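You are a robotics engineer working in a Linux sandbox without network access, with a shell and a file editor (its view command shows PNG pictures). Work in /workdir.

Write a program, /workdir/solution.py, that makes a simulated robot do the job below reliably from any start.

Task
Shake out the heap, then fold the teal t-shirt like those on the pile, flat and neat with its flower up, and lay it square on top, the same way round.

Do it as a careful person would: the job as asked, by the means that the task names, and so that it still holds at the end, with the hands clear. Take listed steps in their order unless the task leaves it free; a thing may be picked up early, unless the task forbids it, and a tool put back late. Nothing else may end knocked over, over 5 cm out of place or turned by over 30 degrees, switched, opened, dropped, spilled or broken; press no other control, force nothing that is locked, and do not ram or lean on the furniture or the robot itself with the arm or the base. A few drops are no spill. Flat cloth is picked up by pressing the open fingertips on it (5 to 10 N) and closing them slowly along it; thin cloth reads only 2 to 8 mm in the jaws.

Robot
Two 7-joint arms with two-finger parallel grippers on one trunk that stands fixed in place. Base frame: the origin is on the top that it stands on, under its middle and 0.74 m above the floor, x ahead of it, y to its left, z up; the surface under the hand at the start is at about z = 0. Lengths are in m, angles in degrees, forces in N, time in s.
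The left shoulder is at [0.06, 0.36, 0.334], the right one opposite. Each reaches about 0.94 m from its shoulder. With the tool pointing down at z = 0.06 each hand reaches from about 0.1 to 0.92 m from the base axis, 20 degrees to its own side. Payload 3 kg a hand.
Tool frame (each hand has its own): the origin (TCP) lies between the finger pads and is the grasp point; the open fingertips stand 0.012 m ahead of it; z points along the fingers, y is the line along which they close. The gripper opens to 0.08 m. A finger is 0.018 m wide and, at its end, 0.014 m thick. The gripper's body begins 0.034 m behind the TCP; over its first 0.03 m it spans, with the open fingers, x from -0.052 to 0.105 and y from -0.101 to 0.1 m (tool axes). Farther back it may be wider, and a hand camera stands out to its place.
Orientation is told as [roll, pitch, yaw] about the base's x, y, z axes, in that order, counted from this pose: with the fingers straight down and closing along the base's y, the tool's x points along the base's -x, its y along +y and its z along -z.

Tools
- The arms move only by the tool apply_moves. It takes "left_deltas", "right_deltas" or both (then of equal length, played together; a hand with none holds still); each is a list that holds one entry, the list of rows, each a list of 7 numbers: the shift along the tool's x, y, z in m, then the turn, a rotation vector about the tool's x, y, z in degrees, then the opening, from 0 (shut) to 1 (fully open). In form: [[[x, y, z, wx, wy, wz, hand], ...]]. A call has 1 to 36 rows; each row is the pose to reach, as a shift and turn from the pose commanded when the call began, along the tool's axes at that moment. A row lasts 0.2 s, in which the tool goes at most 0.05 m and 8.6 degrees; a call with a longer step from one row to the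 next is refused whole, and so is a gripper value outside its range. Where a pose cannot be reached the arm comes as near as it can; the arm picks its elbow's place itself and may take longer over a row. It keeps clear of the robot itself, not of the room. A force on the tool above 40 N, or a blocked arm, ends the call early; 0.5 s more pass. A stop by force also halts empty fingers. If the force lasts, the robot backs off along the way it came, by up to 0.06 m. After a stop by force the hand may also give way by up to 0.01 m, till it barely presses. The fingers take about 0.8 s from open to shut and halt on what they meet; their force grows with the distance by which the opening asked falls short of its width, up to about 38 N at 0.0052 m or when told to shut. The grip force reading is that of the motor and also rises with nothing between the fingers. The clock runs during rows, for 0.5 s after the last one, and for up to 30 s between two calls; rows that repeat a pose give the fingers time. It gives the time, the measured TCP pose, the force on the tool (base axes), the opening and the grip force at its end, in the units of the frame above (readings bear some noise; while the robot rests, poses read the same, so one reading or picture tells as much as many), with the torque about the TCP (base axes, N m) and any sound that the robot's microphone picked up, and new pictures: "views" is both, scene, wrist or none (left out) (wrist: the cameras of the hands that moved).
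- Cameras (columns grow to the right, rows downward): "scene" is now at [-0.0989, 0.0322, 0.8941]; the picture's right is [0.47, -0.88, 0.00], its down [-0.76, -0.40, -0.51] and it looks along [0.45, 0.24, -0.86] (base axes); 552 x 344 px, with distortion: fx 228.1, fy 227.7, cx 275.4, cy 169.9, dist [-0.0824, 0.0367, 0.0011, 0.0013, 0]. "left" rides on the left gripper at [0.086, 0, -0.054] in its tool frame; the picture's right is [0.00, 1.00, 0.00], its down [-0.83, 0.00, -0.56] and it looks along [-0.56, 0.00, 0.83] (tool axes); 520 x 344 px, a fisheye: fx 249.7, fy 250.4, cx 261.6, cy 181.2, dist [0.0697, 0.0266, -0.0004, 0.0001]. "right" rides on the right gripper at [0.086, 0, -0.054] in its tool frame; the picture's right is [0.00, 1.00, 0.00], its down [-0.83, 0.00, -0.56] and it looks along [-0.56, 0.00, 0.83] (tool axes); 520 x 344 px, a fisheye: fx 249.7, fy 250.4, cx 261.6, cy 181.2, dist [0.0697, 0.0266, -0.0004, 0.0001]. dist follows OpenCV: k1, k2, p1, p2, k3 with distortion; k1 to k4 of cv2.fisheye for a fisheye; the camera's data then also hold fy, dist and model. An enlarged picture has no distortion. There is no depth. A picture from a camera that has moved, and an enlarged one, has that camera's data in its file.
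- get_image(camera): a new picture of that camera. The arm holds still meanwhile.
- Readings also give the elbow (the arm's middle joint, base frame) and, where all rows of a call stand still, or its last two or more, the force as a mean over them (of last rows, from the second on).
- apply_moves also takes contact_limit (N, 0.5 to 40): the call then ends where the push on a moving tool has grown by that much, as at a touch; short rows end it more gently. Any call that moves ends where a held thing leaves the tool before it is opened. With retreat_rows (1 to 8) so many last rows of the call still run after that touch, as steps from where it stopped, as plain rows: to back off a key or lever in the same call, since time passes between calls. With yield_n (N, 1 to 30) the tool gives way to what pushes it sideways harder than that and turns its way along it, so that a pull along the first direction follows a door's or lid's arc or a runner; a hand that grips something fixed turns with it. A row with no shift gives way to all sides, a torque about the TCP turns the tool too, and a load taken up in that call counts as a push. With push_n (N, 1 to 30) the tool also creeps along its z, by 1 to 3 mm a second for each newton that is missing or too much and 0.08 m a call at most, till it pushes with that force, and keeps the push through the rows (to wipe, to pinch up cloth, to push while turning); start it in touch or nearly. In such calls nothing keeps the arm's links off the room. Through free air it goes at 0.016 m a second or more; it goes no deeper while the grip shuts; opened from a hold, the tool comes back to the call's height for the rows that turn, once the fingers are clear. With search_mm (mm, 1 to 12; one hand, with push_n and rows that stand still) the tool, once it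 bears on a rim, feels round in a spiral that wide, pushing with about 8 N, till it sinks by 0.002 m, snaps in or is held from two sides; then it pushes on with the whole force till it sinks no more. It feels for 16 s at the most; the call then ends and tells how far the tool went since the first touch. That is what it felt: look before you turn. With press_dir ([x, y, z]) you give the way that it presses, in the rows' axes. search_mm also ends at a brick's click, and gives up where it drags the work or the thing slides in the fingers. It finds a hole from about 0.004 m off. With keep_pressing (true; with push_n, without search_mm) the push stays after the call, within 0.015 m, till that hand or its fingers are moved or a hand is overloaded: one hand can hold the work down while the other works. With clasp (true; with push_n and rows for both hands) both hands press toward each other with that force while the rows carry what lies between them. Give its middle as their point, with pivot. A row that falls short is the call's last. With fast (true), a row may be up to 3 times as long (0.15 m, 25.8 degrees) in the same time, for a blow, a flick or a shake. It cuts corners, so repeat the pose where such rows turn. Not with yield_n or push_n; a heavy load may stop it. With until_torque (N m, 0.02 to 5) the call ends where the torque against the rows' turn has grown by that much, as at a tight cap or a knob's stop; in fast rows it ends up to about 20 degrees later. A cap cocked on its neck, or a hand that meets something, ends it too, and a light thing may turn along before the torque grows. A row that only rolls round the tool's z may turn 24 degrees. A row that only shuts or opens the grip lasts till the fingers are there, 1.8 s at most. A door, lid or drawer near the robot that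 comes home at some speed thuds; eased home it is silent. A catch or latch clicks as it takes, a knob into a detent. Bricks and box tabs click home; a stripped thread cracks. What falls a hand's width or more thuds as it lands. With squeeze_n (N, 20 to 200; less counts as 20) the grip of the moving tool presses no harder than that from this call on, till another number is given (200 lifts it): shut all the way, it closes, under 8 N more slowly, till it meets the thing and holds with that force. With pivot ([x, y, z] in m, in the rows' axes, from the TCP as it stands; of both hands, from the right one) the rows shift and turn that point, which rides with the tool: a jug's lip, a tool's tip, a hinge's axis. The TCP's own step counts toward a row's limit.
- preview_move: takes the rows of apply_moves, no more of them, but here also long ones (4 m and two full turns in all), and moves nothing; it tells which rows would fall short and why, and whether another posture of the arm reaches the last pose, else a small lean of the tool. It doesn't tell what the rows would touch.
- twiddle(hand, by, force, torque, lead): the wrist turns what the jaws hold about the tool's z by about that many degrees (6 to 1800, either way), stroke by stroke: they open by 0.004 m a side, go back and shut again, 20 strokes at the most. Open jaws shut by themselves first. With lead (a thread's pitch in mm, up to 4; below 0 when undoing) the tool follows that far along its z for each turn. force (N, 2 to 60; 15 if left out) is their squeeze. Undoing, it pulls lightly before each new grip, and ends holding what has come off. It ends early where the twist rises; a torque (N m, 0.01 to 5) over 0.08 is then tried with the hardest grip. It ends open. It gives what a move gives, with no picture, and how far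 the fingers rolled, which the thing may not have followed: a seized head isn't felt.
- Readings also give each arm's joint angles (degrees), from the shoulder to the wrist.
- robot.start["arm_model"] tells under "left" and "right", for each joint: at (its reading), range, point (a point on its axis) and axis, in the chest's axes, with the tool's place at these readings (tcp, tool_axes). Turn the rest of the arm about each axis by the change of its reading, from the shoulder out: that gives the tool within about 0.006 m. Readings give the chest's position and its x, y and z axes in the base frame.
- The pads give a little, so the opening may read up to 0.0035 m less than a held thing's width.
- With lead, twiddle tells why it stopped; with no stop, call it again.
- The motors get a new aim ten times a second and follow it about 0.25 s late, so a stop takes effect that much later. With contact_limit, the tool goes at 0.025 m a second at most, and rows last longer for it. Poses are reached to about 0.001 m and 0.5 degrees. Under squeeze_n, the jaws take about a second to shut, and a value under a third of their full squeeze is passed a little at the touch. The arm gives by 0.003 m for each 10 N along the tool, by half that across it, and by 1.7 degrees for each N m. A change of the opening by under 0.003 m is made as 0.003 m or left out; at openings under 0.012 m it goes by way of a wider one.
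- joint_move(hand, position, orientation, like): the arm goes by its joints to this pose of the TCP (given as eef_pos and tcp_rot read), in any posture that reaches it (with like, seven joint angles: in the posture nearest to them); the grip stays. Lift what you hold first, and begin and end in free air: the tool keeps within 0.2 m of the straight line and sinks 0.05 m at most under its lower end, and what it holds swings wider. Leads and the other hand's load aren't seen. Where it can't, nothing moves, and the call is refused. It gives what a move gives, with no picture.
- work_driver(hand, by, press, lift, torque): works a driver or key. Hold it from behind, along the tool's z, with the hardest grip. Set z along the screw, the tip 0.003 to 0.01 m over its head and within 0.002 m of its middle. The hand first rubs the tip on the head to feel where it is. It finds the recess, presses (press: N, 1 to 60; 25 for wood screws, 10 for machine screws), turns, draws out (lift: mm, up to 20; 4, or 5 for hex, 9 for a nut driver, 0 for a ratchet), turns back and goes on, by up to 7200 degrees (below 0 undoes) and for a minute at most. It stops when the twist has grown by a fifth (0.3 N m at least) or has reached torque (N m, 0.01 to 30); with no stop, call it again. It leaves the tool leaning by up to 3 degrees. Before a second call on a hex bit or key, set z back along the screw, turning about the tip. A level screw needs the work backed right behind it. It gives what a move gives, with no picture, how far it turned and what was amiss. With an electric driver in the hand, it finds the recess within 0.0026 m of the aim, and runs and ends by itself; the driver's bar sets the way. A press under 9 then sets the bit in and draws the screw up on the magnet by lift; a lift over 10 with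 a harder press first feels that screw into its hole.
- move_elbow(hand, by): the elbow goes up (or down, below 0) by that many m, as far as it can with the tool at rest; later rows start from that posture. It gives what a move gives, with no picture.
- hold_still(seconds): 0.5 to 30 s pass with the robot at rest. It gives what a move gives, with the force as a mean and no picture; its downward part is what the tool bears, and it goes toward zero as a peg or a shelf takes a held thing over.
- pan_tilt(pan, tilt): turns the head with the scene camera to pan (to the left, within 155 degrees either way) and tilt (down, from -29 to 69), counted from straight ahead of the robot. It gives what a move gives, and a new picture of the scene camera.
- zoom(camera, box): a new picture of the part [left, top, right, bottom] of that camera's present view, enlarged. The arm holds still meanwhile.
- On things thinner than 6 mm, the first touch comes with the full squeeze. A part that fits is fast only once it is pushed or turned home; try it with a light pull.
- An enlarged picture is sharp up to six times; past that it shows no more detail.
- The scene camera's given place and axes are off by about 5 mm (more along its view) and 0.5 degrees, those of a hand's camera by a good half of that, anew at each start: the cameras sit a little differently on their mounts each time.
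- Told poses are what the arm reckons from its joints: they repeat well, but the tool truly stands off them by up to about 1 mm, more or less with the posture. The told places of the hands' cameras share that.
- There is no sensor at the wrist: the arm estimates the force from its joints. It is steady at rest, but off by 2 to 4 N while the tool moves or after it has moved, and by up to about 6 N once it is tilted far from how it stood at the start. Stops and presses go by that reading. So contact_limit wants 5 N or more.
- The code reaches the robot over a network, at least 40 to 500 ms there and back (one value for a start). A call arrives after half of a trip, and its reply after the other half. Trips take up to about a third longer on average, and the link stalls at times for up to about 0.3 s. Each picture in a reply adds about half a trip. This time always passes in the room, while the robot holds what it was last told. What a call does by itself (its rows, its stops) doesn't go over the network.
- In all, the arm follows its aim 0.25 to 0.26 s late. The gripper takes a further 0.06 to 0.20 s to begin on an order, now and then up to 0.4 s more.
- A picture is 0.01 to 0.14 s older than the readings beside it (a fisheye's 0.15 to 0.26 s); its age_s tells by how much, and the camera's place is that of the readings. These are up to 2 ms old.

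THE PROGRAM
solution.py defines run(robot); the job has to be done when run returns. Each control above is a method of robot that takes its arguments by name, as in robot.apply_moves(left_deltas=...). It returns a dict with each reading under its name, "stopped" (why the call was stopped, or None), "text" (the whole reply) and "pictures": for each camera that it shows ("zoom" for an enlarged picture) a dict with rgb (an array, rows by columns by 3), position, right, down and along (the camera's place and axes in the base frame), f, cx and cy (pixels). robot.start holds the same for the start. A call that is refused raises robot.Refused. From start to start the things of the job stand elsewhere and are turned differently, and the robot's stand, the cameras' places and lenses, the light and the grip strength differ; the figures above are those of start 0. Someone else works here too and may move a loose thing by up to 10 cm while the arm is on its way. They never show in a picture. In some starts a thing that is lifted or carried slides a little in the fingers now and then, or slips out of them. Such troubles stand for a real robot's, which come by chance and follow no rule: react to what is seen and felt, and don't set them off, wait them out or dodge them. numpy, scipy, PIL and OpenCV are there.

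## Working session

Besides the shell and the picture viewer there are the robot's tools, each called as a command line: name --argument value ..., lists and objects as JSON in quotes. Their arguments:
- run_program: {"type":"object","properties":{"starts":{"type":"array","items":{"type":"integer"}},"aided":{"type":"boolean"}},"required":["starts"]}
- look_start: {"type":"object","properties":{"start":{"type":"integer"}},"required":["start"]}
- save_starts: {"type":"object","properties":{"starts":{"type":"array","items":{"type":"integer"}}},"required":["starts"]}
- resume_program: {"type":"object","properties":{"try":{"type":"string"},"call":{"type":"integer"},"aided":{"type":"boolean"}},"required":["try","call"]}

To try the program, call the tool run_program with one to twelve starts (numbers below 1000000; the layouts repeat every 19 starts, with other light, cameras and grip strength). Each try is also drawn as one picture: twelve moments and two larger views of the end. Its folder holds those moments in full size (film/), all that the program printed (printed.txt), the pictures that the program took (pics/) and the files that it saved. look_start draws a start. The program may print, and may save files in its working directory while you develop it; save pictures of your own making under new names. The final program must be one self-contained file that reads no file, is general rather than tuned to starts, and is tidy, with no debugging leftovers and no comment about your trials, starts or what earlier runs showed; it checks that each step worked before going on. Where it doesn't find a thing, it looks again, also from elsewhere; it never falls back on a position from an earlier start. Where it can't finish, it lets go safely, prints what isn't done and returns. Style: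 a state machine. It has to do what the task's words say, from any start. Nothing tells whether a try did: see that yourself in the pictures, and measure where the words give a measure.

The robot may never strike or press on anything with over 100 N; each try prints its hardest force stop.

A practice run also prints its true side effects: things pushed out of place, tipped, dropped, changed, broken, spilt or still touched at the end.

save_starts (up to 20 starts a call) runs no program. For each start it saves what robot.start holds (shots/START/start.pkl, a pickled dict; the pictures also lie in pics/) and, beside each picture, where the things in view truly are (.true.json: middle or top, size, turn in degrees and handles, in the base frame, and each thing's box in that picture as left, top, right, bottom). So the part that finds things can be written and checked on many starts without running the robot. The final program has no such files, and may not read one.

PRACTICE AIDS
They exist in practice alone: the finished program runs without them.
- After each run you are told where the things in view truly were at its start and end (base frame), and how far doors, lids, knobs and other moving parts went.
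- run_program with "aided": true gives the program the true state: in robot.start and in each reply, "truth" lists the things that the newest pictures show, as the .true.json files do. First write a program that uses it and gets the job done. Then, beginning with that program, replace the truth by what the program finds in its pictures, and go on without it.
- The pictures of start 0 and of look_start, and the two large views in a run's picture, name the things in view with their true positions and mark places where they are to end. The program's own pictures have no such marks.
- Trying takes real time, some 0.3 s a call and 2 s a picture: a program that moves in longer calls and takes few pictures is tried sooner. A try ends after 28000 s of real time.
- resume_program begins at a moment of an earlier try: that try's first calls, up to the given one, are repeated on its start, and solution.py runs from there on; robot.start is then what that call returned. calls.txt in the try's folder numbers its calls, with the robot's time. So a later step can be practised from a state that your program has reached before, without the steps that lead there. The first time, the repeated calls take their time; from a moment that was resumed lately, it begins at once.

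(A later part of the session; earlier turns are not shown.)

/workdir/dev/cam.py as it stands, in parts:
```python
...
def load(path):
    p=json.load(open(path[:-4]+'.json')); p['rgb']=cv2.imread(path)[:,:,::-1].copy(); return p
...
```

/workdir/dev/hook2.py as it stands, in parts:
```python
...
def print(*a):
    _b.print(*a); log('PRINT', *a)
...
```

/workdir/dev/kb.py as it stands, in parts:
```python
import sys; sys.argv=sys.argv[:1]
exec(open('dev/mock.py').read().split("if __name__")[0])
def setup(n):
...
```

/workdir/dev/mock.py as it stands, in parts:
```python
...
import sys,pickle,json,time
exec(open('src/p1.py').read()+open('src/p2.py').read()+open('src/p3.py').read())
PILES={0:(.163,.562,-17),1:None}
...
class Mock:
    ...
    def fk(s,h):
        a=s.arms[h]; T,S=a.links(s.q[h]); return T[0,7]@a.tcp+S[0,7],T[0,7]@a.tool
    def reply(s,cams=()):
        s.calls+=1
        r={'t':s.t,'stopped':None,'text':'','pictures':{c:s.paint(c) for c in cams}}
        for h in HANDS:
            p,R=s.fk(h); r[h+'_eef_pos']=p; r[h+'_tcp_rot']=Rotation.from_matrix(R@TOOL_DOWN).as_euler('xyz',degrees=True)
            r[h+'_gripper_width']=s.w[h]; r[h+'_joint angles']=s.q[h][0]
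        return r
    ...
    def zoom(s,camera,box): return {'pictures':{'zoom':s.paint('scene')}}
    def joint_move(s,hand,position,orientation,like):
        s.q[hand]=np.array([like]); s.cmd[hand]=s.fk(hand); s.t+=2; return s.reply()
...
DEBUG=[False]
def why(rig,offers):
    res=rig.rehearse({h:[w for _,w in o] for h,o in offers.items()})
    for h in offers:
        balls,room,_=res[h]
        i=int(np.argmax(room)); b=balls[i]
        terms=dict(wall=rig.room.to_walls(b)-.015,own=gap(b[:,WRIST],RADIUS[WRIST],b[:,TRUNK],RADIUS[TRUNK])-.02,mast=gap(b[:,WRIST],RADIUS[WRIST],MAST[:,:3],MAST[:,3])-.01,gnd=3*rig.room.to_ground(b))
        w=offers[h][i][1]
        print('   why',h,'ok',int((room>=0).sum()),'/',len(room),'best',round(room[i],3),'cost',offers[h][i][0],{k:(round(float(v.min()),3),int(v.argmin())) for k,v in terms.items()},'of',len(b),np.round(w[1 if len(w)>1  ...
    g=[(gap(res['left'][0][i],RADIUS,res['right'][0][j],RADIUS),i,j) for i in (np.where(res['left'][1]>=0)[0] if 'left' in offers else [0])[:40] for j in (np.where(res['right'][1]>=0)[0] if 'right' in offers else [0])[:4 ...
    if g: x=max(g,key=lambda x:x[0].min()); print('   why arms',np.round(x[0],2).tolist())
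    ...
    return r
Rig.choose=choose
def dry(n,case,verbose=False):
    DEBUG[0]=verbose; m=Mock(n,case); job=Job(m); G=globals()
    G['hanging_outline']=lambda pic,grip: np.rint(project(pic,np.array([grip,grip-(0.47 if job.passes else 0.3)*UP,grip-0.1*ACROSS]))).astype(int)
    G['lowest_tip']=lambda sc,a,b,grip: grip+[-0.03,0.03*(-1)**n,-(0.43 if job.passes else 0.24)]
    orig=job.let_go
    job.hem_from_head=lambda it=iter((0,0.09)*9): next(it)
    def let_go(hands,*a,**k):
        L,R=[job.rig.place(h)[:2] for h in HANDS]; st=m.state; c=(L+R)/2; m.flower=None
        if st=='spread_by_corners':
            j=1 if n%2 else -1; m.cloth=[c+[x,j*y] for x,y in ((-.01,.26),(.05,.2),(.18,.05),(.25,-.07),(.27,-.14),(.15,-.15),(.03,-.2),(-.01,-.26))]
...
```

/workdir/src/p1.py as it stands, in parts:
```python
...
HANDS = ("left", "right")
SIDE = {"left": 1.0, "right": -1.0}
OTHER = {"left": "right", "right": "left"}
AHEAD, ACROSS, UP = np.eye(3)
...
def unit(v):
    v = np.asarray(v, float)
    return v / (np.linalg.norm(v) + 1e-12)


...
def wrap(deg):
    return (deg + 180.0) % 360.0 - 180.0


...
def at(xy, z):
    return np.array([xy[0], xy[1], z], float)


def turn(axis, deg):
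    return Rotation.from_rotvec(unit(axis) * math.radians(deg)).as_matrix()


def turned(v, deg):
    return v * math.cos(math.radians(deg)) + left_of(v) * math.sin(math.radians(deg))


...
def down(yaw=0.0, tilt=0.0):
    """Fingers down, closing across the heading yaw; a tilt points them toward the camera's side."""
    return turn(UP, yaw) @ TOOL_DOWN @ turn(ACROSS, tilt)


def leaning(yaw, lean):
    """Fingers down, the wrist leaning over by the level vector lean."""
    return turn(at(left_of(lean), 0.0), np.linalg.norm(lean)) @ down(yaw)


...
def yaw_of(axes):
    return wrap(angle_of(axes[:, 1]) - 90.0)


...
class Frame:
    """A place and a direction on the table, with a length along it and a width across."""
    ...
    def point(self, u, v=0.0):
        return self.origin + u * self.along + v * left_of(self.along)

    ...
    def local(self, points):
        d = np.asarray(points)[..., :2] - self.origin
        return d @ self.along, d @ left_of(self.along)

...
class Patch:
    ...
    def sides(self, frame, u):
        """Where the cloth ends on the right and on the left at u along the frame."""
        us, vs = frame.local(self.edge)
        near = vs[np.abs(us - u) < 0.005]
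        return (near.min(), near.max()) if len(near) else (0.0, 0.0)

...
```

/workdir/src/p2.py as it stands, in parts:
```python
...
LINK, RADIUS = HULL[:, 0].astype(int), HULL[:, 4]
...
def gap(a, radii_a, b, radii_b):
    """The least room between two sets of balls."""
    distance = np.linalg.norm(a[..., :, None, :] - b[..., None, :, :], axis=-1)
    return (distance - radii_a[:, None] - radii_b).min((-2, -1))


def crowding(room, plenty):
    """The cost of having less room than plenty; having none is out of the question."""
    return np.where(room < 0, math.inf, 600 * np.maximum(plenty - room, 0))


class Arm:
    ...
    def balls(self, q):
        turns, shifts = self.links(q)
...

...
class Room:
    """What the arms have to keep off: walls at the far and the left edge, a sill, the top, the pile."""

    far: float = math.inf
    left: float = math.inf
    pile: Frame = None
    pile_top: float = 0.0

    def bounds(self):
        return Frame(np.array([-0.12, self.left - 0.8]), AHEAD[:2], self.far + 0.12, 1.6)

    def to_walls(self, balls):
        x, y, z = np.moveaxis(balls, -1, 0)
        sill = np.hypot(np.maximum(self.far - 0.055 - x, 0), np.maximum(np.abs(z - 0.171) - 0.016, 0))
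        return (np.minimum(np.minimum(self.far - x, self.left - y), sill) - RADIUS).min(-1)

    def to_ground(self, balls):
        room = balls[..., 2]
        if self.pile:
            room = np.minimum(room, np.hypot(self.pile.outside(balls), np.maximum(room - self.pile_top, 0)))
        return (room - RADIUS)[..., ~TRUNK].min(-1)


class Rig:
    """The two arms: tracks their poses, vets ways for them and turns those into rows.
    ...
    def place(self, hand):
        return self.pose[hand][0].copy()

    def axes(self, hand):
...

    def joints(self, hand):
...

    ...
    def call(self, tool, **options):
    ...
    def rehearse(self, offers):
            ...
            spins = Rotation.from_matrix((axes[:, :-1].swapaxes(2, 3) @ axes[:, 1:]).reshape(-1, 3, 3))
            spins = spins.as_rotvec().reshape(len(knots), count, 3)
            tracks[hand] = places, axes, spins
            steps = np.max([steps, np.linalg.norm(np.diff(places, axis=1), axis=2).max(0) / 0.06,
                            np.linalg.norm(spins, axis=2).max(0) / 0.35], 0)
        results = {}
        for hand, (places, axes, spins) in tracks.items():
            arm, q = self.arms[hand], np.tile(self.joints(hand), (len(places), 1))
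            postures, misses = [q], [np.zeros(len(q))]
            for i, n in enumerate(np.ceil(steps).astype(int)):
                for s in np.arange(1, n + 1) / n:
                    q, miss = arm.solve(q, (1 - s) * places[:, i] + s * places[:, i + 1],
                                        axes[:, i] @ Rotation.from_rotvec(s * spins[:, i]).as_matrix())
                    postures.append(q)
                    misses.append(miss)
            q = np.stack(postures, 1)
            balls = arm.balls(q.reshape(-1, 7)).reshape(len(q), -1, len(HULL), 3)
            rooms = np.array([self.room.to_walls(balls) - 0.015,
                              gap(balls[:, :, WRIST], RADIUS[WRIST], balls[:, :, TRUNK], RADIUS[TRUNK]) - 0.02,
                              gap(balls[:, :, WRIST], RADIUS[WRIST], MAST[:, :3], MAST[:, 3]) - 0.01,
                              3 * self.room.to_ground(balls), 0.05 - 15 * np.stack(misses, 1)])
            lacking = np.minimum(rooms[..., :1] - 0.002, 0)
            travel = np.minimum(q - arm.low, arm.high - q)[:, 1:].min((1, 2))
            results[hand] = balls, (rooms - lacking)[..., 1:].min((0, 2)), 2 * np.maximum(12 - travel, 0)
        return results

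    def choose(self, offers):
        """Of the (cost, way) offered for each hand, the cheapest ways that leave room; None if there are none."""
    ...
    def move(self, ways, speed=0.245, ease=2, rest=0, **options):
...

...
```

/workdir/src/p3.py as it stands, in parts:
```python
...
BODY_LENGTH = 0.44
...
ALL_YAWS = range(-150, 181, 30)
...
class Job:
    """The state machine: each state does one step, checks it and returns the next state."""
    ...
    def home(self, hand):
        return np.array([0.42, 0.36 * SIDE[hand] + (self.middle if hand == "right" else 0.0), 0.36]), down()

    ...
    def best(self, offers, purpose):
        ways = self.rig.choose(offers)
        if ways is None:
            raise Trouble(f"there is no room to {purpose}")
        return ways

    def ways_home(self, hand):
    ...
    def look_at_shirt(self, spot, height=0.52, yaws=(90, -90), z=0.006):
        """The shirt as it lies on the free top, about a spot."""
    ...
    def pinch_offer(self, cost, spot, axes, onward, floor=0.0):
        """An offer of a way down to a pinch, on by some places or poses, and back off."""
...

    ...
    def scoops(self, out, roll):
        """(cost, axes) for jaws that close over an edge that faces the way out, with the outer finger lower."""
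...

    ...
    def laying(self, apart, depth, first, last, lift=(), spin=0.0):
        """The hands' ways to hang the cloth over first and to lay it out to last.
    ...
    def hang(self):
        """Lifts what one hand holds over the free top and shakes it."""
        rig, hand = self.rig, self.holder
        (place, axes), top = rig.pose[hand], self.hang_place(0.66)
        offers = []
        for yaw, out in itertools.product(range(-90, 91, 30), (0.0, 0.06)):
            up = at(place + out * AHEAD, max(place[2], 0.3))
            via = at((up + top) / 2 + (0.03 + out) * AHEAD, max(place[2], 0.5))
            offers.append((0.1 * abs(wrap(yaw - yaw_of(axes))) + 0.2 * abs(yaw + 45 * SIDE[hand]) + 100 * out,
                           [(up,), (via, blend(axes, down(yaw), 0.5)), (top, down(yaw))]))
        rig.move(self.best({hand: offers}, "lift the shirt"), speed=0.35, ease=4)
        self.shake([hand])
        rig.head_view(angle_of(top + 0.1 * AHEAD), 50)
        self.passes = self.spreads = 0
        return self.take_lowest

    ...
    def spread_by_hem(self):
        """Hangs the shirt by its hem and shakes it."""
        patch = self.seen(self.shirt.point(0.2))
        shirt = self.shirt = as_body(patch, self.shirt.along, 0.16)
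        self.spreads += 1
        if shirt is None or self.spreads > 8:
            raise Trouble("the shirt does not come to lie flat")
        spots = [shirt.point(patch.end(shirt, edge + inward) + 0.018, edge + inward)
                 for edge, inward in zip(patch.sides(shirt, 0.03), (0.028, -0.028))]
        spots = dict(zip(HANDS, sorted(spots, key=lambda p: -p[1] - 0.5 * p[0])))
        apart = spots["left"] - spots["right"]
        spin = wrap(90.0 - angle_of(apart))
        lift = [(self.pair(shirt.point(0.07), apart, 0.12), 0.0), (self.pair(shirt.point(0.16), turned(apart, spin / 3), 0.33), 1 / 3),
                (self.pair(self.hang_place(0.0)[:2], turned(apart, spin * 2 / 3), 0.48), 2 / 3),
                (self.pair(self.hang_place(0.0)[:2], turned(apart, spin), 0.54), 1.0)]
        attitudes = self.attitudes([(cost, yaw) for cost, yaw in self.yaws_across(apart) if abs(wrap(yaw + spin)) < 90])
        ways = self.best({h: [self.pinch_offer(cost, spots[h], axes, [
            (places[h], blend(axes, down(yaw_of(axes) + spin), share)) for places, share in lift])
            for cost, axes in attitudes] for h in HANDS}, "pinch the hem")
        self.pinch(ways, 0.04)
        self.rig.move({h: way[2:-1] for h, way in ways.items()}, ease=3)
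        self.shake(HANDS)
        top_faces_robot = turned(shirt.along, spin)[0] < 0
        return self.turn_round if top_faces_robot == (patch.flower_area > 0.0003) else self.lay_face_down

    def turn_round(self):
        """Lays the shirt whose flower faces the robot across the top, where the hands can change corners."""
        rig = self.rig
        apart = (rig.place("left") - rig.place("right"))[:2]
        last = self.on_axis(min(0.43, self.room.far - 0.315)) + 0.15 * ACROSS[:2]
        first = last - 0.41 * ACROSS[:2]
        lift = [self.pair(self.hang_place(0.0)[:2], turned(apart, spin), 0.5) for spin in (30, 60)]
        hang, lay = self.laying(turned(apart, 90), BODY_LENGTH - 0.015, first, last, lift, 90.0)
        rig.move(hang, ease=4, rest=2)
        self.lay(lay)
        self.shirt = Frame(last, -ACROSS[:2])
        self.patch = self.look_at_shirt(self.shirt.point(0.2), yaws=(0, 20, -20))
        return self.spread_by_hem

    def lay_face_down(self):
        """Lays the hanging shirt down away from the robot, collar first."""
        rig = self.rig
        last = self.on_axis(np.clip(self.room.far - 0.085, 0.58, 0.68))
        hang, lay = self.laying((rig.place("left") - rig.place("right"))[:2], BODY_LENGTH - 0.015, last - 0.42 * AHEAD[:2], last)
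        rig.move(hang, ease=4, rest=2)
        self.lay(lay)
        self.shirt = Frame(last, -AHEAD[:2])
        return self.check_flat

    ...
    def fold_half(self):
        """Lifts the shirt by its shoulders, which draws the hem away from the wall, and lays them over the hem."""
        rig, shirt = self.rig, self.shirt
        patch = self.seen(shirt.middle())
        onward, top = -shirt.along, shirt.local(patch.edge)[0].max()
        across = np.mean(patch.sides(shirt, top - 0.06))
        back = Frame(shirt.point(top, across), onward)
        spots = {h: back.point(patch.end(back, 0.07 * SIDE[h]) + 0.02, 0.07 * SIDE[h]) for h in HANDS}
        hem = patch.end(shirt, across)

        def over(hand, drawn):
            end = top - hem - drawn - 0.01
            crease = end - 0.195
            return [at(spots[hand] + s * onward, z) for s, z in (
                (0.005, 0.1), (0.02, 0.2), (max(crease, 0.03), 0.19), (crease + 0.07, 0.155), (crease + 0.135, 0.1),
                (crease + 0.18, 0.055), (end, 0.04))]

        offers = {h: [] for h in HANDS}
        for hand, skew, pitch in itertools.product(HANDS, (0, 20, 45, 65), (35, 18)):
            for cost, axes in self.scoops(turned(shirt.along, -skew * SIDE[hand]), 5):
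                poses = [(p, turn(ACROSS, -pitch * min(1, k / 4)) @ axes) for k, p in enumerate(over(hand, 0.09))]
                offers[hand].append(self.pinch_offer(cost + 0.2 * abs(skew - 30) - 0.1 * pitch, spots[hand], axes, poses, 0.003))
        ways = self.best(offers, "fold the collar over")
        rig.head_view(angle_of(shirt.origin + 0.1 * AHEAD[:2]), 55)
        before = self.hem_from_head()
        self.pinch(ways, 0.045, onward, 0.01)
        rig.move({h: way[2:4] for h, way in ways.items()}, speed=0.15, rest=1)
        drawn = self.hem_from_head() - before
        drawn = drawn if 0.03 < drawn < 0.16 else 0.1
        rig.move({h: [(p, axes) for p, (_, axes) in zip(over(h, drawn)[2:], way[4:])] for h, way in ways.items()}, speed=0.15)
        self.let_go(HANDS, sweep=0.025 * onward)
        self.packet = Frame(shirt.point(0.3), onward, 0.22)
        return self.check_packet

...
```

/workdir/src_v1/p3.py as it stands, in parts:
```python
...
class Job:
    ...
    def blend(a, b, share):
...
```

```bash
cd /workdir; python3 - <<'EOF'
m=open('dev/mock.py').read()
m=m.replace("Rig.choose=choose\n","""Rig.choose=choose
_safe=Rig.safe
def safe(self,ways):
    r=_safe(self,ways)
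    if not r and DEBUG[0]: why(self,{h:[(0,w)] for h,w in ways.items()}); print({h:self.joints(h).round() for h in HANDS},{h:yaw_of(self.axes(h)) for h in HANDS})
    return r
Rig.safe=safe
""")
open('dev/mock.py','w').write(m)
p=open('src/p3.py').read()
a=p.index("        for yaw, out in itertools.product(range(-90, 91, 30), (0.0, 0.06)):"); b=p.index('        rig.move(self.best({hand: offers}, "lift the shirt")')
p=p[:a]+'''        for yaw, out, lean in itertools.product(range(-90, 91, 30), (0.0, 0.06), (0, 25, 50)):
            up = at(place + out * AHEAD, max(place[2], 0.3))
            via = at((up + top) / 2 + (0.03 + out) * AHEAD, max(place[2], 0.5))
            last = leaning(yaw, lean * unit(rig.arms[hand].shoulder - top[:2]))
            offers.append((0.1 * abs(wrap(yaw - yaw_of(axes))) + 0.2 * abs(yaw + 45 * SIDE[hand]) + 100 * out + 0.3 * lean,
                           [(up,), (via, blend(axes, last, 0.5)), (top, last)]))
'''+p[b:]
p=p.replace("np.clip(self.room.far - 0.085, 0.58, 0.68)","np.clip(self.room.far - 0.085, 0.57, 0.68)")
open('src/p3.py','w').write(p)
EOF
for n in 4 6 8; do OMP_NUM_THREADS=1 python3 dev/mock.py Fv $n 2>&1 | cut -c1-280 | tail -7; done
```

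```text
spread_by_hem cpu 0.3 sim 12 {'miss': -0.001, 'arms': 0.047, 'wall': 0.038, 'gnd': 0.033, 'own': 0.164}
   release turn_round [('left', [0.195, 0.15, 0.025], 64, 13), ('right', [0.455, 0.15, 0.025], 40, 21)]
turn_round cpu 1.4 sim 20 {'miss': -0.001, 'arms': 0.042, 'wall': 0.031, 'gnd': 0.029, 'own': 0.043}
   why left ok 1 / 1 best 0.006 cost 0 {'wall': (0.006, 3), 'own': (0.229, 0), 'mast': (0.224, 13), 'gnd': (0.101, 0)} of 14 [0.441 0.077 0.33 ]
   why right ok 0 / 1 best -4.221 cost 0 {'wall': (0.171, 13), 'own': (0.094, 9), 'mast': (0.071, 0), 'gnd': (0.125, 0)} of 14 [ 0.216 -0.053  0.33 ]
{'left': array([  21.,   26.,    9.,  144.,   41.,    7., -102.]), 'right': array([ 56.,  37.,  22., 120., 127.,   2.,  23.])} {'left': -90.23219693931256, 'right': -78.23357564857135}
4 F TROUBLE in spread_by_hem there is no room for a move ['spread_by_hem:1210', 'move:691']
   release fold_side [('left', [0.643, -0.096, 0.025], 0, 10), ('right', [0.338, -0.16, 0.025], 180, 20)]
fold_side cpu 1.0 sim 24 {'miss': -0.002, 'arms': 0.032, 'wall': 0.022, 'gnd': 0.008, 'own': 0.02}
   release fold_half [('left', [0.609, -0.081, 0.04], -91, 42), ('right', [0.605, -0.221, 0.04], -37, 29)]
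   why left ok 0 / 1 best -0.09 cost 0 {'wall': (0.032, 0), 'own': (0.103, 6), 'mast': (0.295, 7), 'gnd': (0.184, 0)} of 12 [0.548 0.132 0.196]
   why right ok 1 / 1 best 0.009 cost 0 {'wall': (0.004, 0), 'own': (0.164, 10), 'mast': (0.479, 0), 'gnd': (0.275, 0)} of 12 [ 0.564 -0.315  0.204]
{'left': array([ 80.,  56., -54., 111., -56., -24.,  23.]), 'right': array([-111.,  -43.,  118.,  127.,   95.,   52.,  -21.])} {'left': -90.55432344215563, 'right': -37.232325205029554}
6 F TROUBLE in fold_half there is no room for a move ['fold_half:1329', 'let_go:129', 'let_go:930', 'park:832', 'move:691']
fold_side cpu 1.0 sim 22 {'miss': -0.001, 'arms': 0.031, 'wall': 0.03, 'gnd': 0.017, 'own': 0.084}
   release fold_side [('left', [0.558, 0.062, 0.025], 0, 20), ('right', [0.254, -0.003, 0.025], 24, 10)]
fold_side cpu 1.0 sim 22 {'miss': -0.001, 'arms': 0.031, 'wall': 0.03, 'gnd': 0.017, 'own': 0.056}
   why left ok 7 / 80 best 0.015 cost 16.2 {'wall': (0.024, 25), 'own': (0.04, 13), 'mast': (0.015, 9), 'gnd': (0.096, 25)} of 28 [0.186 0.068 0.018]
   why right ok 8 / 80 best 0.024 cost 11.0 {'wall': (0.024, 25), 'own': (0.053, 7), 'mast': (0.056, 11), 'gnd': (0.128, 11)} of 28 [ 0.184 -0.072  0.017]
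   why arms [0.46, 0.41, 0.36, 0.32, 0.28, 0.23, 0.17, 0.11, 0.06, 0.01, -0.0, -0.01, -0.01, -0.01, -0.01, -0.01, -0.01, -0.01, -0.01, -0.01, -0.01, -0.01, -0.01, -0.01, -0.01, -0.01, -0.0, 0.01]
8 F TROUBLE in fold_half there is no room to fold the collar over ['fold_half:1321', 'best:806']
```

```bash
cd /workdir; grep -l preview dev/*.py; grep -h -i preview runs/*/calls.txt | head -3; grep -h -i -E "short|near as|reach" runs/*/log.txt runs/*/printed.txt | cut -c1-500 | head -12; python3 -c "
import pickle;s=pickle.load(open('shots/3/start.pkl','rb'));print(s['arm_model']['left']['range'],s['arm_model']['right']['range'])"; grep -h "^#" runs/014_start3/log.txt | grep -v TRUE | cut -c1-220 | head -40
```

```text
dev/e9.py
2 1.6 s preview_move
3 1.8 s preview_move
4 1.9 s preview_move
{'stopped': None, 'text': 'every row is in reach', 'every row is in reach': '', 'truth': [{'name': 'teal t-shirt', 'centre': [0.209, -0.187, 0.035], 'corners': [[0.105, -0.178, 0.007], [0.215, -0.306, 0.011], [0.315, -0.215, 0.002], [0.21, -0.094, 0.007]], 'top_z': 0.117, 'own_corners': [[0.216, -0.143, 0.001], [0.236, -0.193, 0.002], [0.219, -0.302, 0.001], [0.151, -0.147, 0.001]], 'lies_open': 0.18, 'neck': [0.208, -0.216, 0.056]}, {'name': 'folded teal t-shirt', 'centre': [0.246, 0.17, 0.031]
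0.16 every row is in reach
0.12 every row is in reach
0.1 every row is in reach
0.08 every row is in reach
0.06 every row is in reach
L [0.137, 0.16] 0.26 0 every row is in reach
L [0.137, 0.16] 0.26 25 every row is in reach
L [0.137, 0.16] 0.26 35 every row is in reach
L [0.137, 0.16] 0.26 45 every row is in reach
L [0.137, 0.16] 0.065 0 left hand would fall short: row 3 (row 3: joint 2, 4 at its end (1 is at the shoulder); short by 0.189 m and 0.0 degrees; another posture of the arm reaches the last pose)
L [0.137, 0.16] 0.065 25 every row is in reach
[[-164.0, 164.0], [-99.0, 99.0], [-164.0, 164.0], [6.0, 174.0], [-164.0, 164.0], [-33.0, 179.0], [-209.0, 119.0]] [[-164.0, 164.0], [-99.0, 99.0], [-164.0, 164.0], [6.0, 174.0], [-164.0, 164.0], [-33.0, 179.0], [-209.0, 119.0]]
#1 apply n=2 t=104.2 w=3 | l 0.420 0.361 0.361 F 0.6 -0.1 0.0 w 0.0799 q 42 -44 -36 147 -25 73 23 | r 0.421 -0.359 0.360 F -0.6 0.5 0.9 w 0.0799 q 27 -38 -24 147 -16 69 14
#2 joint n=0 t=106.2 w=5 | l 0.420 0.360 0.360 F 0.1 -0.5 1.0 w 0.0799 q -0 -35 0 148 0 67 0
#3 joint n=0 t=107.8 w=8 | r 0.420 -0.360 0.360 F -0.7 0.5 1.4 w 0.0799 q 0 -35 0 148 0 67 0
#4 apply n=6 t=109.8 w=10 | l 0.259 0.550 0.298 F 0.7 -2.0 1.9 w 0.0799 q -16 -38 -18 156 -21 82 -22
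#6 apply n=5 t=111.9 w=14 | l 0.419 0.360 0.359 F 0.8 -0.5 0.4 w 0.0799 q -0 -35 0 148 0 68 0
#7 apply n=7 t=114.0 w=17 | l 0.337 0.505 0.298 F 1.6 -0.3 1.9 w 0.0799 q -2 -39 -14 159 -32 70 -58
#9 apply n=6 t=116.2 w=20 | l 0.420 0.360 0.360 F 0.9 -0.6 0.5 w 0.0799 q -0 -35 0 148 0 68 -0
#10 apply n=7 t=118.3 w=23 | l 0.337 0.505 0.398 F 0.8 -0.4 1.7 w 0.0799 q 2 -44 -13 147 -29 86 -62
#12 apply n=6 t=120.5 w=28 | l 0.420 0.360 0.360 F 1.2 -1.3 1.1 w 0.0799 q -1 -35 0 148 0 67 0
#13 apply n=6 t=122.5 w=30 | l 0.236 0.556 0.301 F 0.3 -0.5 1.1 w 0.0799 q -18 -42 -18 158 -23 84 -24
#15 apply n=5 t=124.6 w=33 | l 0.419 0.360 0.360 F 0.2 -0.2 1.2 w 0.0799 q -1 -35 1 148 0 67 -0
#16 apply n=9 t=127.2 w=36 | l 0.460 -0.059 0.437 F 0.5 0.6 1.2 w 0.0799 q 29 17 28 81 -20 102 -35
#18 apply n=9 t=130.1 w=42 | l 0.419 0.360 0.360 F 0.7 -1.7 0.8 w 0.0799 q -1 -35 1 148 0 67 -0
#19 apply n=9 t=133.0 w=46 | l 0.554 0.173 0.082 F 0.4 -0.3 0.9 w 0.0349 q 10 23 10 131 -9 27 30 | r 0.254 0.125 0.082 F -1.2 -0.6 0.5 w 0.0349 q 33 26 33 131 -29 30 86
#20 apply n=3 t=134.2 w=53 | l 0.554 0.173 0.020 F 0.5 -1.0 1.1 w 0.0349 q 12 32 7 129 -12 20 32 | r 0.255 0.126 0.020 F -0.5 0.5 3.6 w 0.0349 q 39 35 25 128 -36 24 91
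#21 apply n=11 t=137.1 w=71 | l 0.555 0.161 0.017 F 0.9 0.8 7.1 w 0.0058 q 13 33 7 128 -12 20 33 | r 0.255 0.115 0.016 F -3.1 1.3 8.3 w 0.0032 q 39 34 24 130 -37 22 92
#22 apply n=6 t=139.0 w=83 | l 0.561 0.050 0.024 F 0.2 -0.9 2.4 w 0.0058 q 22 37 9 116 -11 28 41 | r 0.258 0.043 0.023 F -1.2 0.3 2.5 w 0.0032 q 34 27 23 142 -38 16 89
#24 apply n=1 t=144.9 w=119 | l 0.560 0.050 0.023 F -0.4 -1.4 2.0 w 0.0277 q 22 38 9 116 -11 27 42 | r 0.258 0.043 0.023 F -1.4 -0.1 1.7 w 0.0284 q 34 27 23 142 -38 17 89
#25 apply n=3 t=146.1 w=125 | l 0.561 0.050 0.093 F 0.2 -1.4 -0.2 w 0.0277 q 21 28 11 118 -8 34 40 | r 0.258 0.044 0.092 F -1.1 -0.8 1.8 w 0.0284 q 24 15 36 146 -23 24 78
#26 apply n=8 t=148.7 w=133 | l 0.421 0.361 0.358 F 0.5 -1.3 0.9 w 0.0799 q 3 -34 -3 148 -2 67 1 | r 0.423 -0.360 0.358 F 0.0 -1.0 1.5 w 0.0799 q -2 -34 2 147 1 67 -1
#28 apply n=9 t=151.6 w=136 | l 0.450 -0.059 0.436 F 0.5 0.2 1.0 w 0.0799 q 32 15 24 83 -18 102 -35
#30 apply n=9 t=154.4 w=141 | l 0.421 0.361 0.357 F 0.4 -1.0 1.2 w 0.0799 q 2 -35 -2 148 -1 67 1
#31 apply n=9 t=157.4 w=144 | l 0.265 -0.128 0.081 F 1.2 -0.3 1.9 w 0.0346 q 37 26 28 130 -24 29 87 | r 0.584 -0.149 0.079 F -2.8 -2.1 1.7 w 0.0349 q 9 30 12 116 -5 44 21
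#32 apply n=3 t=158.7 w=147 | l 0.265 -0.128 0.020 F -0.1 -1.0 0.7 w 0.0346 q 42 34 21 128 -31 23 91 | r 0.572 -0.150 0.018 F -0.3 1.1 1.7 w 0.0349 q 10 37 11 117 -6 37 22
#33 apply n=11 t=161.6 w=164 | l 0.265 -0.117 0.015 F -0.1 -2.1 6.1 w 0.0036 q 42 34 20 129 -31 21 92 | r 0.571 -0.139 0.016 F -1.7 0.6 7.1 w 0.0050 q 11 37 11 116 -6 37 23
#34 apply n=7 t=163.6 w=177 | l 0.261 -0.036 0.023 F 1.7 -0.5 2.8 w 0.0036 q 38 26 18 144 -33 15 90 | r 0.564 -0.008 0.022 F -1.4 -0.2 3.1 w 0.0050 q 22 44 13 103 -6 44 33
#36 apply n=1 t=165.1 w=187 | l 0.261 -0.036 0.023 F 1.6 -0.5 2.2 w 0.0274 q 38 26 19 144 -33 15 90 | r 0.564 -0.009 0.022 F -1.0 0.1 2.4 w 0.0281 q 22 44 13 103 -6 44 33
#37 apply n=3 t=166.4 w=193 | l 0.261 -0.036 0.093 F 0.9 -0.9 -1.2 w 0.0277 q 28 13 32 147 -18 23 79 | r 0.576 -0.008 0.091 F -0.8 1.5 0.7 w 0.0281 q 20 37 14 102 -4 51 32
#38 apply n=8 t=168.9 w=196 | l 0.420 0.360 0.359 F 1.2 -1.5 0.2 w 0.0796 q 3 -35 -3 148 -2 67 2 | r 0.421 -0.359 0.359 F 0.9 -0.4 0.3 w 0.0799 q 1 -34 -1 148 -1 67 1
#40 apply n=9 t=171.6 w=199 | l 0.449 -0.060 0.435 F 0.8 0.5 2.2 w 0.0796 q 32 15 24 83 -18 101 -34
#42 apply n=9 t=174.5 w=202 | l 0.419 0.360 0.359 F 0.0 -1.4 1.1 w 0.0796 q 4 -35 -3 148 -2 67 2
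#43 apply n=9 t=177.8 w=205 | r 0.243 0.010 0.081 F 0.8 -1.4 1.0 w 0.0346 q 38 12 25 147 -23 31 -21
#44 apply n=3 t=179.0 w=208 | r 0.246 -0.001 0.025 F -1.3 -0.4 2.4 w 0.0346 q 42 22 18 146 -35 24 -13
#45 apply n=11 t=181.9 w=222 | r 0.258 -0.002 0.018 F -3.8 0.7 5.3 w 0.0018 q 41 24 16 145 -37 24 -13
#46 apply n=15 t=185.6 w=240 | r 0.624 0.025 0.023 F -0.9 0.5 3.4 w 0.0018 q 34 46 -2 102 -66 16 -10
#48 apply n=1 t=187.1 w=250 | r 0.625 0.027 0.028 F 1.4 1.4 8.2 w 0.0266 q 34 46 -2 102 -67 16 -10
#49 apply n=3 t=188.3 w=256 | r 0.589 0.025 0.083 F 0.1 -2.4 1.8 w 0.0277 q 34 35 0 112 -65 18 -10
#50 apply n=10 t=191.0 w=261 | r 0.422 -0.359 0.359 F -0.7 0.5 0.3 w 0.0799 q 12 -35 -11 148 -6 67 6
#52 apply n=6 t=193.2 w=263 | l 0.239 0.556 0.301 F 0.7 -1.3 1.8 w 0.0796 q -14 -42 -22 157 -25 84 -21
#54 apply n=5 t=195.3 w=266 | l 0.420 0.360 0.359 F 0.1 -0.8 1.3 w 0.0796 q 3 -35 -3 148 -2 67 2
```

```bash
cd /workdir; python3 - <<'EOF'
p=open('src/p3.py').read()
a=p.index("        onward, top = -shirt.along"); b=p.index("        ways = self.best(offers, \"fold the collar over\")")
p=p[:a]+'''        onward, top = -shirt.along, shirt.local(patch.edge)[0].max()
        across = np.mean(patch.sides(shirt, top - 0.06))
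        back = Frame(shirt.point(top, across), onward)
        spots = {h: back.point(patch.end(back, 0.07 * SIDE[h]) + 0.02, 0.07 * SIDE[h]) for h in HANDS}
        hem = shirt.point(patch.end(shirt, across), across)

        def over(hand, drawn):
            end = (hem - spots[hand]) @ onward - drawn - 0.015
            return [at(spots[hand] + s * onward, z) for s, z in (
                (0.025, 0.12), (0.045, 0.235), (end - 0.195, 0.195), (end - 0.125, 0.155), (end - 0.06, 0.1),
                (end - 0.015, 0.055), (end, 0.04))]

        offers = {h: [] for h in HANDS}
        for hand, skew, pitch in itertools.product(HANDS, (0, 20, 35, 50, 65), (35, 18)):
            for cost, axes in self.scoops(turned(shirt.along, -skew * SIDE[hand]), 5):
                poses = [(p, turn(ACROSS, -pitch * np.interp(k, [1, 5], [0, 1])) @ axes) for k, p in enumerate(over(hand, 0.09))]
                offers[hand].append(self.pinch_offer(cost + 0.2 * abs(skew - 30) - 0.1 * pitch, spots[hand], axes, poses, 0.003))
'''+p[b:]
p=p.replace("drawn = drawn if 0.03 < drawn < 0.16 else 0.1","drawn = drawn if 0.03 < drawn < 0.18 else 0.11")
open('src/p3.py','w').write(p)
p=open('src/p2.py').read()
p=p.replace('''                              3 * self.room.to_ground(balls), 0.05 - 15 * np.stack(misses, 1)])
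''','''                              3 * self.room.to_ground(balls)])
''')
p=p.replace('''            results[hand] = balls, (rooms - lacking)[..., 1:].min((0, 2)), 2 * np.maximum(12 - travel, 0)
''','''            whirl = np.abs(np.diff(q, axis=1)).max((1, 2))
            strain = 2 * np.maximum(12 - travel, 0) + np.maximum(whirl - 30, 0) + crowding(0.05 - 15 * np.max(misses, 0), 0.02)
            results[hand] = balls, (rooms - lacking)[..., 1:].min((0, 2)), strain
''').replace("postures, misses = [q], [np.zeros(len(q))]","postures, misses = [q], []")
open('src/p2.py','w').write(p)
m=open('dev/mock.py').read()
m=m.replace("balls,room,_=res[h]\n","balls,room,strain=res[h]; print('   why unreachable',int(np.isinf(strain).sum())); room=np.where(np.isinf(strain),-9+room,room)\n")
m=m.replace("job=Job(m); G=globals()","job=Job(m); G=globals(); job.check_stack=lambda:None")
open('dev/mock.py','w').write(m)
EOF
cat > dev/all.sh <<'EOF'
c=${1:-F}
(OMP_NUM_THREADS=1 python3 dev/mock.py $c 0 1 2 3 4 5 6 7 8 9 > /tmp/a.txt 2>&1 &  OMP_NUM_THREADS=1 python3 dev/mock.py $c 10 11 12 13 14 15 16 17 18 > /tmp/b.txt 2>&1; wait); cat /tmp/a.txt /tmp/b.txt | cut -c1-260
EOF
sh dev/all.sh
```

```text
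0 F ok t=248 calls=130 middle=0.00 top=0.040 {'arms': (0.039, 'fold_side'), 'wall': (0.022, 'fold_side'), 'gnd': (0.012, 'spread_by_corners'), 'own': (0.053, 'tow'), 'miss': (-0.002, 'fold_side')}
1 F ok t=239 calls=129 middle=0.00 top=0.040 {'arms': (0.038, 'turn_round'), 'wall': (0.023, 'fold_side'), 'gnd': (0.011, 'spread_by_corners'), 'own': (0.103, 'turn_round'), 'miss': (-0.002, 'fold_side')}
2 F ok t=240 calls=128 middle=0.00 top=0.040 {'arms': (0.038, 'fold_side'), 'wall': (0.023, 'survey'), 'gnd': (0.017, 'spread_by_hem'), 'own': (0.05, 'fold_side'), 'miss': (-0.002, 'spread_by_corners')}
3 F ok t=245 calls=131 middle=0.00 top=0.040 {'arms': (0.035, 'turn_round'), 'wall': (0.027, 'spread_by_hem'), 'gnd': (0.017, 'spread_by_hem'), 'own': (0.073, 'fold_side'), 'miss': (-0.002, 'fold_half')}
4 F TROUBLE in spread_by_hem there is no room for a move ['spread_by_hem:1212', 'move:693']
5 F ok t=238 calls=127 middle=0.00 top=0.041 {'arms': (0.039, 'turn_round'), 'wall': (0.023, 'fold_side'), 'gnd': (0.018, 'lay_face_down'), 'own': (0.076, 'turn_round'), 'miss': (-0.002, 'fold_half')}
6 F ok t=254 calls=129 middle=-0.15 top=0.041 {'arms': (0.032, 'fold_side'), 'wall': (0.014, 'survey'), 'gnd': (0.004, 'turn_round'), 'own': (0.02, 'fold_side'), 'miss': (-0.002, 'turn_round')}
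7 F TROUBLE in turn_round there is no room to draw the hands back ['turn_round:1226', 'lay:955', 'let_go:129', 'let_go:932', 'park:837', 'best:808']
8 F ok t=248 calls=128 middle=0.00 top=0.041 {'arms': (0.027, 'fold_half'), 'wall': (-0.03, 'survey'), 'gnd': (0.004, 'lay_face_down'), 'own': (0.043, 'turn_round'), 'miss': (-0.002, 'spread_by_sleeves')}
9 F TROUBLE in turn_round there is no room to lay the shirt out ['turn_round:1224', 'laying:948', 'best:808']
10 F TROUBLE in spread_by_corners there is no room to draw the hands back ['spread_by_corners:1162', 'lay:955', 'let_go:129', 'let_go:932', 'park:837', 'best:808']
11 F ok t=244 calls=131 middle=0.00 top=0.040 {'arms': (0.038, 'fold_side'), 'wall': (0.027, 'spread_by_hem'), 'gnd': (0.012, 'spread_by_corners'), 'own': (0.073, 'fold_side'), 'miss': (-0.002, 'examine')}
12 F TROUBLE in turn_round there is no room to lay the shirt out ['turn_round:1224', 'laying:948', 'best:808']
13 F ok t=242 calls=129 middle=0.00 top=0.041 {'arms': (0.041, 'lay_face_down'), 'wall': (0.023, 'fold_side'), 'gnd': (0.012, 'spread_by_corners'), 'own': (0.047, 'turn_round'), 'miss': (-0.002, 'fold_side')}
14 F TROUBLE in spread_by_corners there is no room to draw the hands back ['spread_by_corners:1162', 'lay:955', 'let_go:129', 'let_go:932', 'park:837', 'best:808']
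15 F ok t=267 calls=145 middle=0.00 top=0.040 {'arms': (0.027, 'fold_half'), 'wall': (0.016, 'fold_half'), 'gnd': (0.009, 'spread_by_corners'), 'own': (0.039, 'tow'), 'miss': (-0.002, 'fold_side')}
16 F TROUBLE in turn_round there is no room to lay the shirt out ['turn_round:1224', 'laying:948', 'best:808']
17 F ok t=247 calls=131 middle=0.00 top=0.041 {'arms': (0.027, 'fold_half'), 'wall': (-0.007, 'survey'), 'gnd': (0.004, 'lay_face_down'), 'own': (0.043, 'turn_round'), 'miss': (-0.002, 'spread_by_hem')}
18 F ok t=243 calls=131 middle=0.00 top=0.040 {'arms': (0.031, 'turn_round'), 'wall': (0.022, 'fold_side'), 'gnd': (0.017, 'spread_by_hem'), 'own': (0.046, 'turn_round'), 'miss': (-0.002, 'fold_half')}
```

```bash
cd /workdir; python3 - <<'EOF'
p=open('src/p2.py').read()
p=p.replace('''    """What the arms have to keep off: walls at the far and the left edge, a sill, the top, the pile."""

    far: float = math.inf
    left: float = math.inf
''','''    """What the arms have to keep off: walls at the far and the left edge, a sill, the top, the pile.

    Until they are measured, the walls are taken to stand as near as the home poses allow.
    """

    far: float = 0.6
    left: float = 0.52
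''')
open('src/p2.py','w').write(p)
EOF
for n in 4 7 9 10; do OMP_NUM_THREADS=1 python3 dev/mock.py Fv $n 2>&1 | cut -c1-280 | tail -11; echo; done
```

```text
examine cpu 0.3 sim 5 {'miss': -0.001, 'arms': 0.057, 'wall': 0.143, 'gnd': 0.386, 'own': 0.192}
spread_by_hem cpu 0.3 sim 12 {'miss': -0.001, 'arms': 0.047, 'wall': 0.038, 'gnd': 0.033, 'own': 0.164}
   release turn_round [('left', [0.195, 0.15, 0.025], 64, 13), ('right', [0.455, 0.15, 0.025], 40, 21)]
turn_round cpu 1.5 sim 20 {'miss': -0.001, 'arms': 0.042, 'wall': 0.031, 'gnd': 0.029, 'own': 0.043}
   why unreachable 0
   why left ok 1 / 1 best 0.006 cost 0 {'wall': (0.006, 3), 'own': (0.229, 0), 'mast': (0.224, 13), 'gnd': (0.101, 0)} of 14 [0.441 0.077 0.33 ]
   why unreachable 1
   why right ok 0 / 1 best -8.919 cost 0 {'wall': (0.171, 13), 'own': (0.094, 9), 'mast': (0.071, 0), 'gnd': (0.125, 0)} of 14 [ 0.216 -0.053  0.33 ]
   why arms [0.04, 0.04, 0.04, 0.05, -0.0, -0.03, -0.01, 0.03, 0.07, 0.08, 0.09, 0.11, 0.11, 0.18]
{'left': array([  21.,   26.,    9.,  144.,   41.,    7., -102.]), 'right': array([ 56.,  37.,  22., 120., 127.,   2.,  23.])} {'left': -90.23219693931256, 'right': -78.23357564857135}
4 F TROUBLE in spread_by_hem there is no room for a move ['spread_by_hem:1215', 'move:696']

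   why unreachable 3
   why left ok 0 / 27 best -0.006 cost 18.0 {'wall': (-0.02, 17), 'own': (0.171, 17), 'mast': (0.368, 17), 'gnd': (1.031, 0)} of 18 [0.535 0.157 0.336]
   why unreachable 0
   why right ok 27 / 27 best 0.115 cost 19.970562748477143 {'wall': (0.115, 17), 'own': (0.148, 14), 'mast': (0.363, 17), 'gnd': (0.97, 3)} of 18 [ 0.295 -0.599  0.306]
   why unreachable 3
   why left ok 0 / 27 best -0.006 cost 18.0 {'wall': (-0.02, 17), 'own': (0.171, 17), 'mast': (0.368, 17), 'gnd': (1.031, 0)} of 18 [0.535 0.157 0.336]
   why unreachable 3
   why left ok 0 / 27 best -0.006 cost 18.0 {'wall': (-0.02, 17), 'own': (0.171, 17), 'mast': (0.368, 17), 'gnd': (1.031, 0)} of 18 [0.535 0.157 0.336]
7 F TROUBLE in survey there is no room to draw the hands back ['survey:978', 'park:840', 'best:811']

examine cpu 0.3 sim 5 {'miss': -0.001, 'arms': 0.203, 'wall': 0.026, 'gnd': 0.36, 'own': 0.192}
   release spread_by_sleeves [('left', [0.26, 0.07, 0.025], 0, 0), ('right', [0.26, -0.34, 0.025], -2, 41)]
spread_by_sleeves cpu 1.2 sim 20 {'miss': -0.001, 'arms': 0.151, 'wall': 0.027, 'gnd': 0.006, 'own': 0.059}
examine cpu 0.2 sim 5 {'miss': -0.001, 'arms': 0.189, 'wall': 0.026, 'gnd': 0.36, 'own': 0.192}
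spread_by_hem cpu 0.3 sim 13 {'miss': -0.002, 'arms': 0.047, 'wall': 0.053, 'gnd': 0.047, 'own': 0.202}
   why unreachable 99
   why left ok 15 / 119 best 0.036 cost 13.5 {'wall': (0.036, 0), 'own': (0.136, 28), 'mast': (0.127, 26), 'gnd': (0.084, 26)} of 29 [ 0.338 -0.071  0.5  ]
   why unreachable 0
   why right ok 100 / 119 best 0.091 cost 30.0 {'wall': (0.091, 24), 'own': (0.189, 21), 'mast': (0.321, 26), 'gnd': (0.101, 26)} of 29 [ 0.562 -0.2    0.5  ]
   why arms [0.05, 0.05, 0.07, 0.06, 0.05, 0.04, 0.04, 0.03, 0.02, 0.02, 0.03, 0.01, 0.01, 0.0, -0.0, 0.01, 0.02, 0.01, 0.02, 0.02, 0.03, 0.04, 0.04, 0.04, 0.04, 0.05, 0.05, 0.05, 0.06]
9 F TROUBLE in turn_round there is no room to lay the shirt out ['turn_round:1227', 'laying:951', 'best:811']

take_lowest cpu 0.3 sim 5 {'miss': -0.001, 'arms': 0.128, 'wall': 0.054, 'gnd': 0.215, 'own': 0.202}
   release spread_by_corners [('left', [0.29, 0.045, 0.025], 78, 24), ('right', [0.29, -0.435, 0.025], -74, 35)]
   why unreachable 3
   why left ok 0 / 27 best -0.115 cost 31.0 {'wall': (-0.115, 18), 'own': (0.106, 1), 'mast': (0.206, 0), 'gnd': (0.238, 0)} of 19 [0.337 0.118 0.232]
   why unreachable 0
   why right ok 27 / 27 best 0.159 cost 12.0 {'wall': (0.187, 0), 'own': (0.148, 0), 'mast': (0.443, 0), 'gnd': (0.212, 0)} of 19 [ 0.35  -0.568  0.189]
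   why unreachable 3
   why left ok 0 / 27 best -0.115 cost 31.0 {'wall': (-0.115, 18), 'own': (0.106, 1), 'mast': (0.206, 0), 'gnd': (0.238, 0)} of 19 [0.337 0.118 0.232]
   why unreachable 3
   why left ok 0 / 27 best -0.115 cost 31.0 {'wall': (-0.115, 18), 'own': (0.106, 1), 'mast': (0.206, 0), 'gnd': (0.238, 0)} of 19 [0.337 0.118 0.232]
10 F TROUBLE in spread_by_corners there is no room to draw the hands back ['spread_by_corners:1165', 'lay:958', 'let_go:129', 'let_go:935', 'park:840', 'best:811']
```

```bash
cd /workdir; python3 - <<'EOF'
p=open('src/p2.py').read()
p=p.replace("left: float = 0.52","left: float = 0.54")
p=p.replace('''            whirl = np.abs(np.diff(q, axis=1)).max((1, 2))
            strain = 2 * np.maximum(12 - travel, 0) + np.maximum(whirl - 30, 0) + crowding(0.05 - 15 * np.max(misses, 0), 0.02)
''','''            whirl, wrist = np.abs(np.diff(q, axis=1)).max((1, 2)), q[:, 1:, 5].min(1)
            strain = (2 * np.maximum(12 - travel, 0) + np.maximum(whirl - 30, 0) + np.maximum(14 - wrist, 0)
                      + crowding(0.05 - 15 * np.max(misses, 0), 0.02))
''')
p+='''
    def raise_elbows(self, hands):
        """Brings the elbows to the top with the tools at rest, where there is room; tells whether any had far to go."""
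        raised = False
        for hand in hands:
            arm, other = self.arms[hand], self.arms[OTHER[hand]].balls(self.joints(OTHER[hand])[None])
            now, upright = arm.balls(np.array([self.joints(hand), arm.upright(*self.pose[hand])]))
            clear = self.room.to_walls(upright) > 0.01 and gap(upright, RADIUS, other[0], RADIUS) > 0.02
            if clear and np.linalg.norm(upright - now, axis=1).max() > 0.05:
                self.call("move_elbow", hand=hand, by=0.3)
                raised = True
        return raised
'''
open('src/p2.py','w').write(p)
p=open('src/p3.py').read()
p=p.replace('''        return np.array([0.42, 0.36 * SIDE[hand] + (self.middle if hand == "right" else 0.0), 0.36]), down()''','''        return np.array([0.42, 0.34 + 0.3 * self.middle if hand == "left" else self.middle - 0.36, 0.36]), down()''')
p=p.replace('''        ways = self.rig.choose(offers)
        if ways is None:
            raise''','''        ways = self.rig.choose(offers)
        if ways is None and self.rig.raise_elbows(offers):
            ways = self.rig.choose(offers)
        if ways is None:
            raise''')
p=p.replace('''        first = last - 0.41 * ACROSS[:2]
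''','')
p=p.replace("self.laying(turned(apart, 90), BODY_LENGTH - 0.015, first, last, lift, 90.0)","self.laying(turned(apart, 90), 0.33, last - 0.32 * ACROSS[:2], last, lift, 90.0)")
p=p.replace('''        top_faces_robot = turned(shirt.along, spin)[0] < 0
        return self.turn_round if top_faces_robot == (patch.flower_area > 0.0003) else self.lay_face_down
''','''        return self.turn_round if abs(spin) < 45 and patch.flower_area > 0.0003 else self.lay_face_down
''')
p=p.replace("self.look_at_shirt(self.shirt.point(0.2), yaws=(0, 20, -20))","self.look_at_shirt(self.shirt.point(0.15), yaws=ALL_YAWS)")
open('src/p3.py','w').write(p)
m=open('dev/mock.py').read()
m=m.replace("    def joint_move(","""    def move_elbow(s,hand,by):
        s.q[hand]=s.arms[hand].upright(*s.fk(hand))[None]; s.t+=2; print('   elbow',hand,s.state); return s.reply()
    def joint_move(""")
open('dev/mock.py','w').write(m)
EOF
sh dev/all.sh
```

```text
0 F ok t=251 calls=134 middle=0.00 top=0.041 {'arms': (0.031, 'fold_side'), 'wall': (0.022, 'fold_side'), 'gnd': (0.012, 'spread_by_corners'), 'own': (0.043, 'turn_round'), 'miss': (-0.002, 'fold_side')}
1 F ok t=246 calls=132 middle=0.00 top=0.040 {'arms': (0.036, 'spread_by_hem'), 'wall': (0.023, 'fold_side'), 'gnd': (0.012, 'spread_by_corners'), 'own': (0.042, 'turn_round'), 'miss': (-0.002, 'fold_side')}
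2 F ok t=242 calls=128 middle=0.00 top=0.040 {'arms': (0.032, 'fold_side'), 'wall': (0.027, 'spread_by_hem'), 'gnd': (0.015, 'lay_face_down'), 'own': (0.042, 'turn_round'), 'miss': (-0.002, 'pass_over')}
3 F ok t=245 calls=131 middle=0.00 top=0.040 {'arms': (0.037, 'fold_side'), 'wall': (0.027, 'spread_by_hem'), 'gnd': (0.015, 'lay_face_down'), 'own': (0.042, 'turn_round'), 'miss': (-0.002, 'fold_half')}
4 F ok t=257 calls=141 middle=0.00 top=0.041 {'arms': (0.027, 'fold_half'), 'wall': (0.011, 'fold_half'), 'gnd': (0.007, 'lay_face_down'), 'own': (0.044, 'turn_round'), 'miss': (-0.002, 'fold_half')}
5 F ok t=240 calls=128 middle=0.00 top=0.040 {'arms': (0.036, 'spread_by_hem'), 'wall': (0.023, 'fold_side'), 'gnd': (0.015, 'lay_face_down'), 'own': (0.042, 'turn_round'), 'miss': (-0.002, 'fold_side')}
   elbow left lay_face_down
6 F ok t=260 calls=135 middle=-0.15 top=0.041 {'arms': (0.031, 'fold_side'), 'wall': (0.01, 'survey'), 'gnd': (0.004, 'turn_round'), 'own': (0.021, 'fold_side'), 'miss': (-0.002, 'spread_by_hem')}
7 F TROUBLE in turn_round there is no room to draw the hands back ['turn_round:1242', 'lay:973', 'let_go:131', 'let_go:950', 'park:855', 'best:826']
8 F ok t=238 calls=126 middle=0.00 top=0.041 {'arms': (0.027, 'fold_half'), 'wall': (-0.006, 'survey'), 'gnd': (0.007, 'lay_face_down'), 'own': (0.044, 'turn_round'), 'miss': (-0.002, 'fold_half')}
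9 F ok t=249 calls=130 middle=-0.14 top=0.041 {'arms': (0.034, 'spread_by_hem'), 'wall': (0.021, 'tow'), 'gnd': (0.006, 'spread_by_hem'), 'own': (0.051, 'tow'), 'miss': (-0.002, 'fold_half')}
10 F TROUBLE in turn_round there is no room to draw the hands back ['turn_round:1242', 'lay:973', 'let_go:131', 'let_go:950', 'park:855', 'best:826']
11 F ok t=241 calls=131 middle=0.00 top=0.041 {'arms': (0.032, 'fold_side'), 'wall': (0.027, 'spread_by_hem'), 'gnd': (0.012, 'spread_by_corners'), 'own': (0.043, 'turn_round'), 'miss': (-0.002, 'examine')}
12 F TROUBLE in survey there is no room to draw the hands back ['survey:993', 'park:855', 'best:826']
13 F ok t=247 calls=132 middle=0.00 top=0.040 {'arms': (0.036, 'spread_by_hem'), 'wall': (0.023, 'fold_side'), 'gnd': (0.012, 'spread_by_corners'), 'own': (0.042, 'turn_round'), 'miss': (-0.002, 'fold_side')}
   elbow left lay_face_down
14 F ok t=257 calls=134 middle=-0.16 top=0.041 {'arms': (0.033, 'fold_side'), 'wall': (0.015, 'survey'), 'gnd': (0.002, 'turn_round'), 'own': (0.061, 'tow'), 'miss': (-0.002, 'grab')}
15 F ok t=267 calls=144 middle=0.00 top=0.040 {'arms': (0.027, 'fold_half'), 'wall': (0.016, 'fold_half'), 'gnd': (0.009, 'spread_by_corners'), 'own': (0.039, 'tow'), 'miss': (-0.002, 'fold_side')}
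16 F TROUBLE in turn_round there is no room to draw the hands back ['turn_round:1242', 'lay:973', 'let_go:131', 'let_go:950', 'park:855', 'best:826']
17 F ok t=249 calls=131 middle=0.00 top=0.041 {'arms': (0.027, 'fold_half'), 'wall': (0.016, 'fold_half'), 'gnd': (0.009, 'fold_half'), 'own': (0.071, 'turn_round'), 'miss': (-0.002, 'fold_side')}
18 F ok t=247 calls=133 middle=0.00 top=0.041 {'arms': (0.031, 'fold_side'), 'wall': (0.022, 'fold_side'), 'gnd': (0.015, 'lay_face_down'), 'own': (0.043, 'turn_round'), 'miss': (-0.002, 'fold_side')}
```

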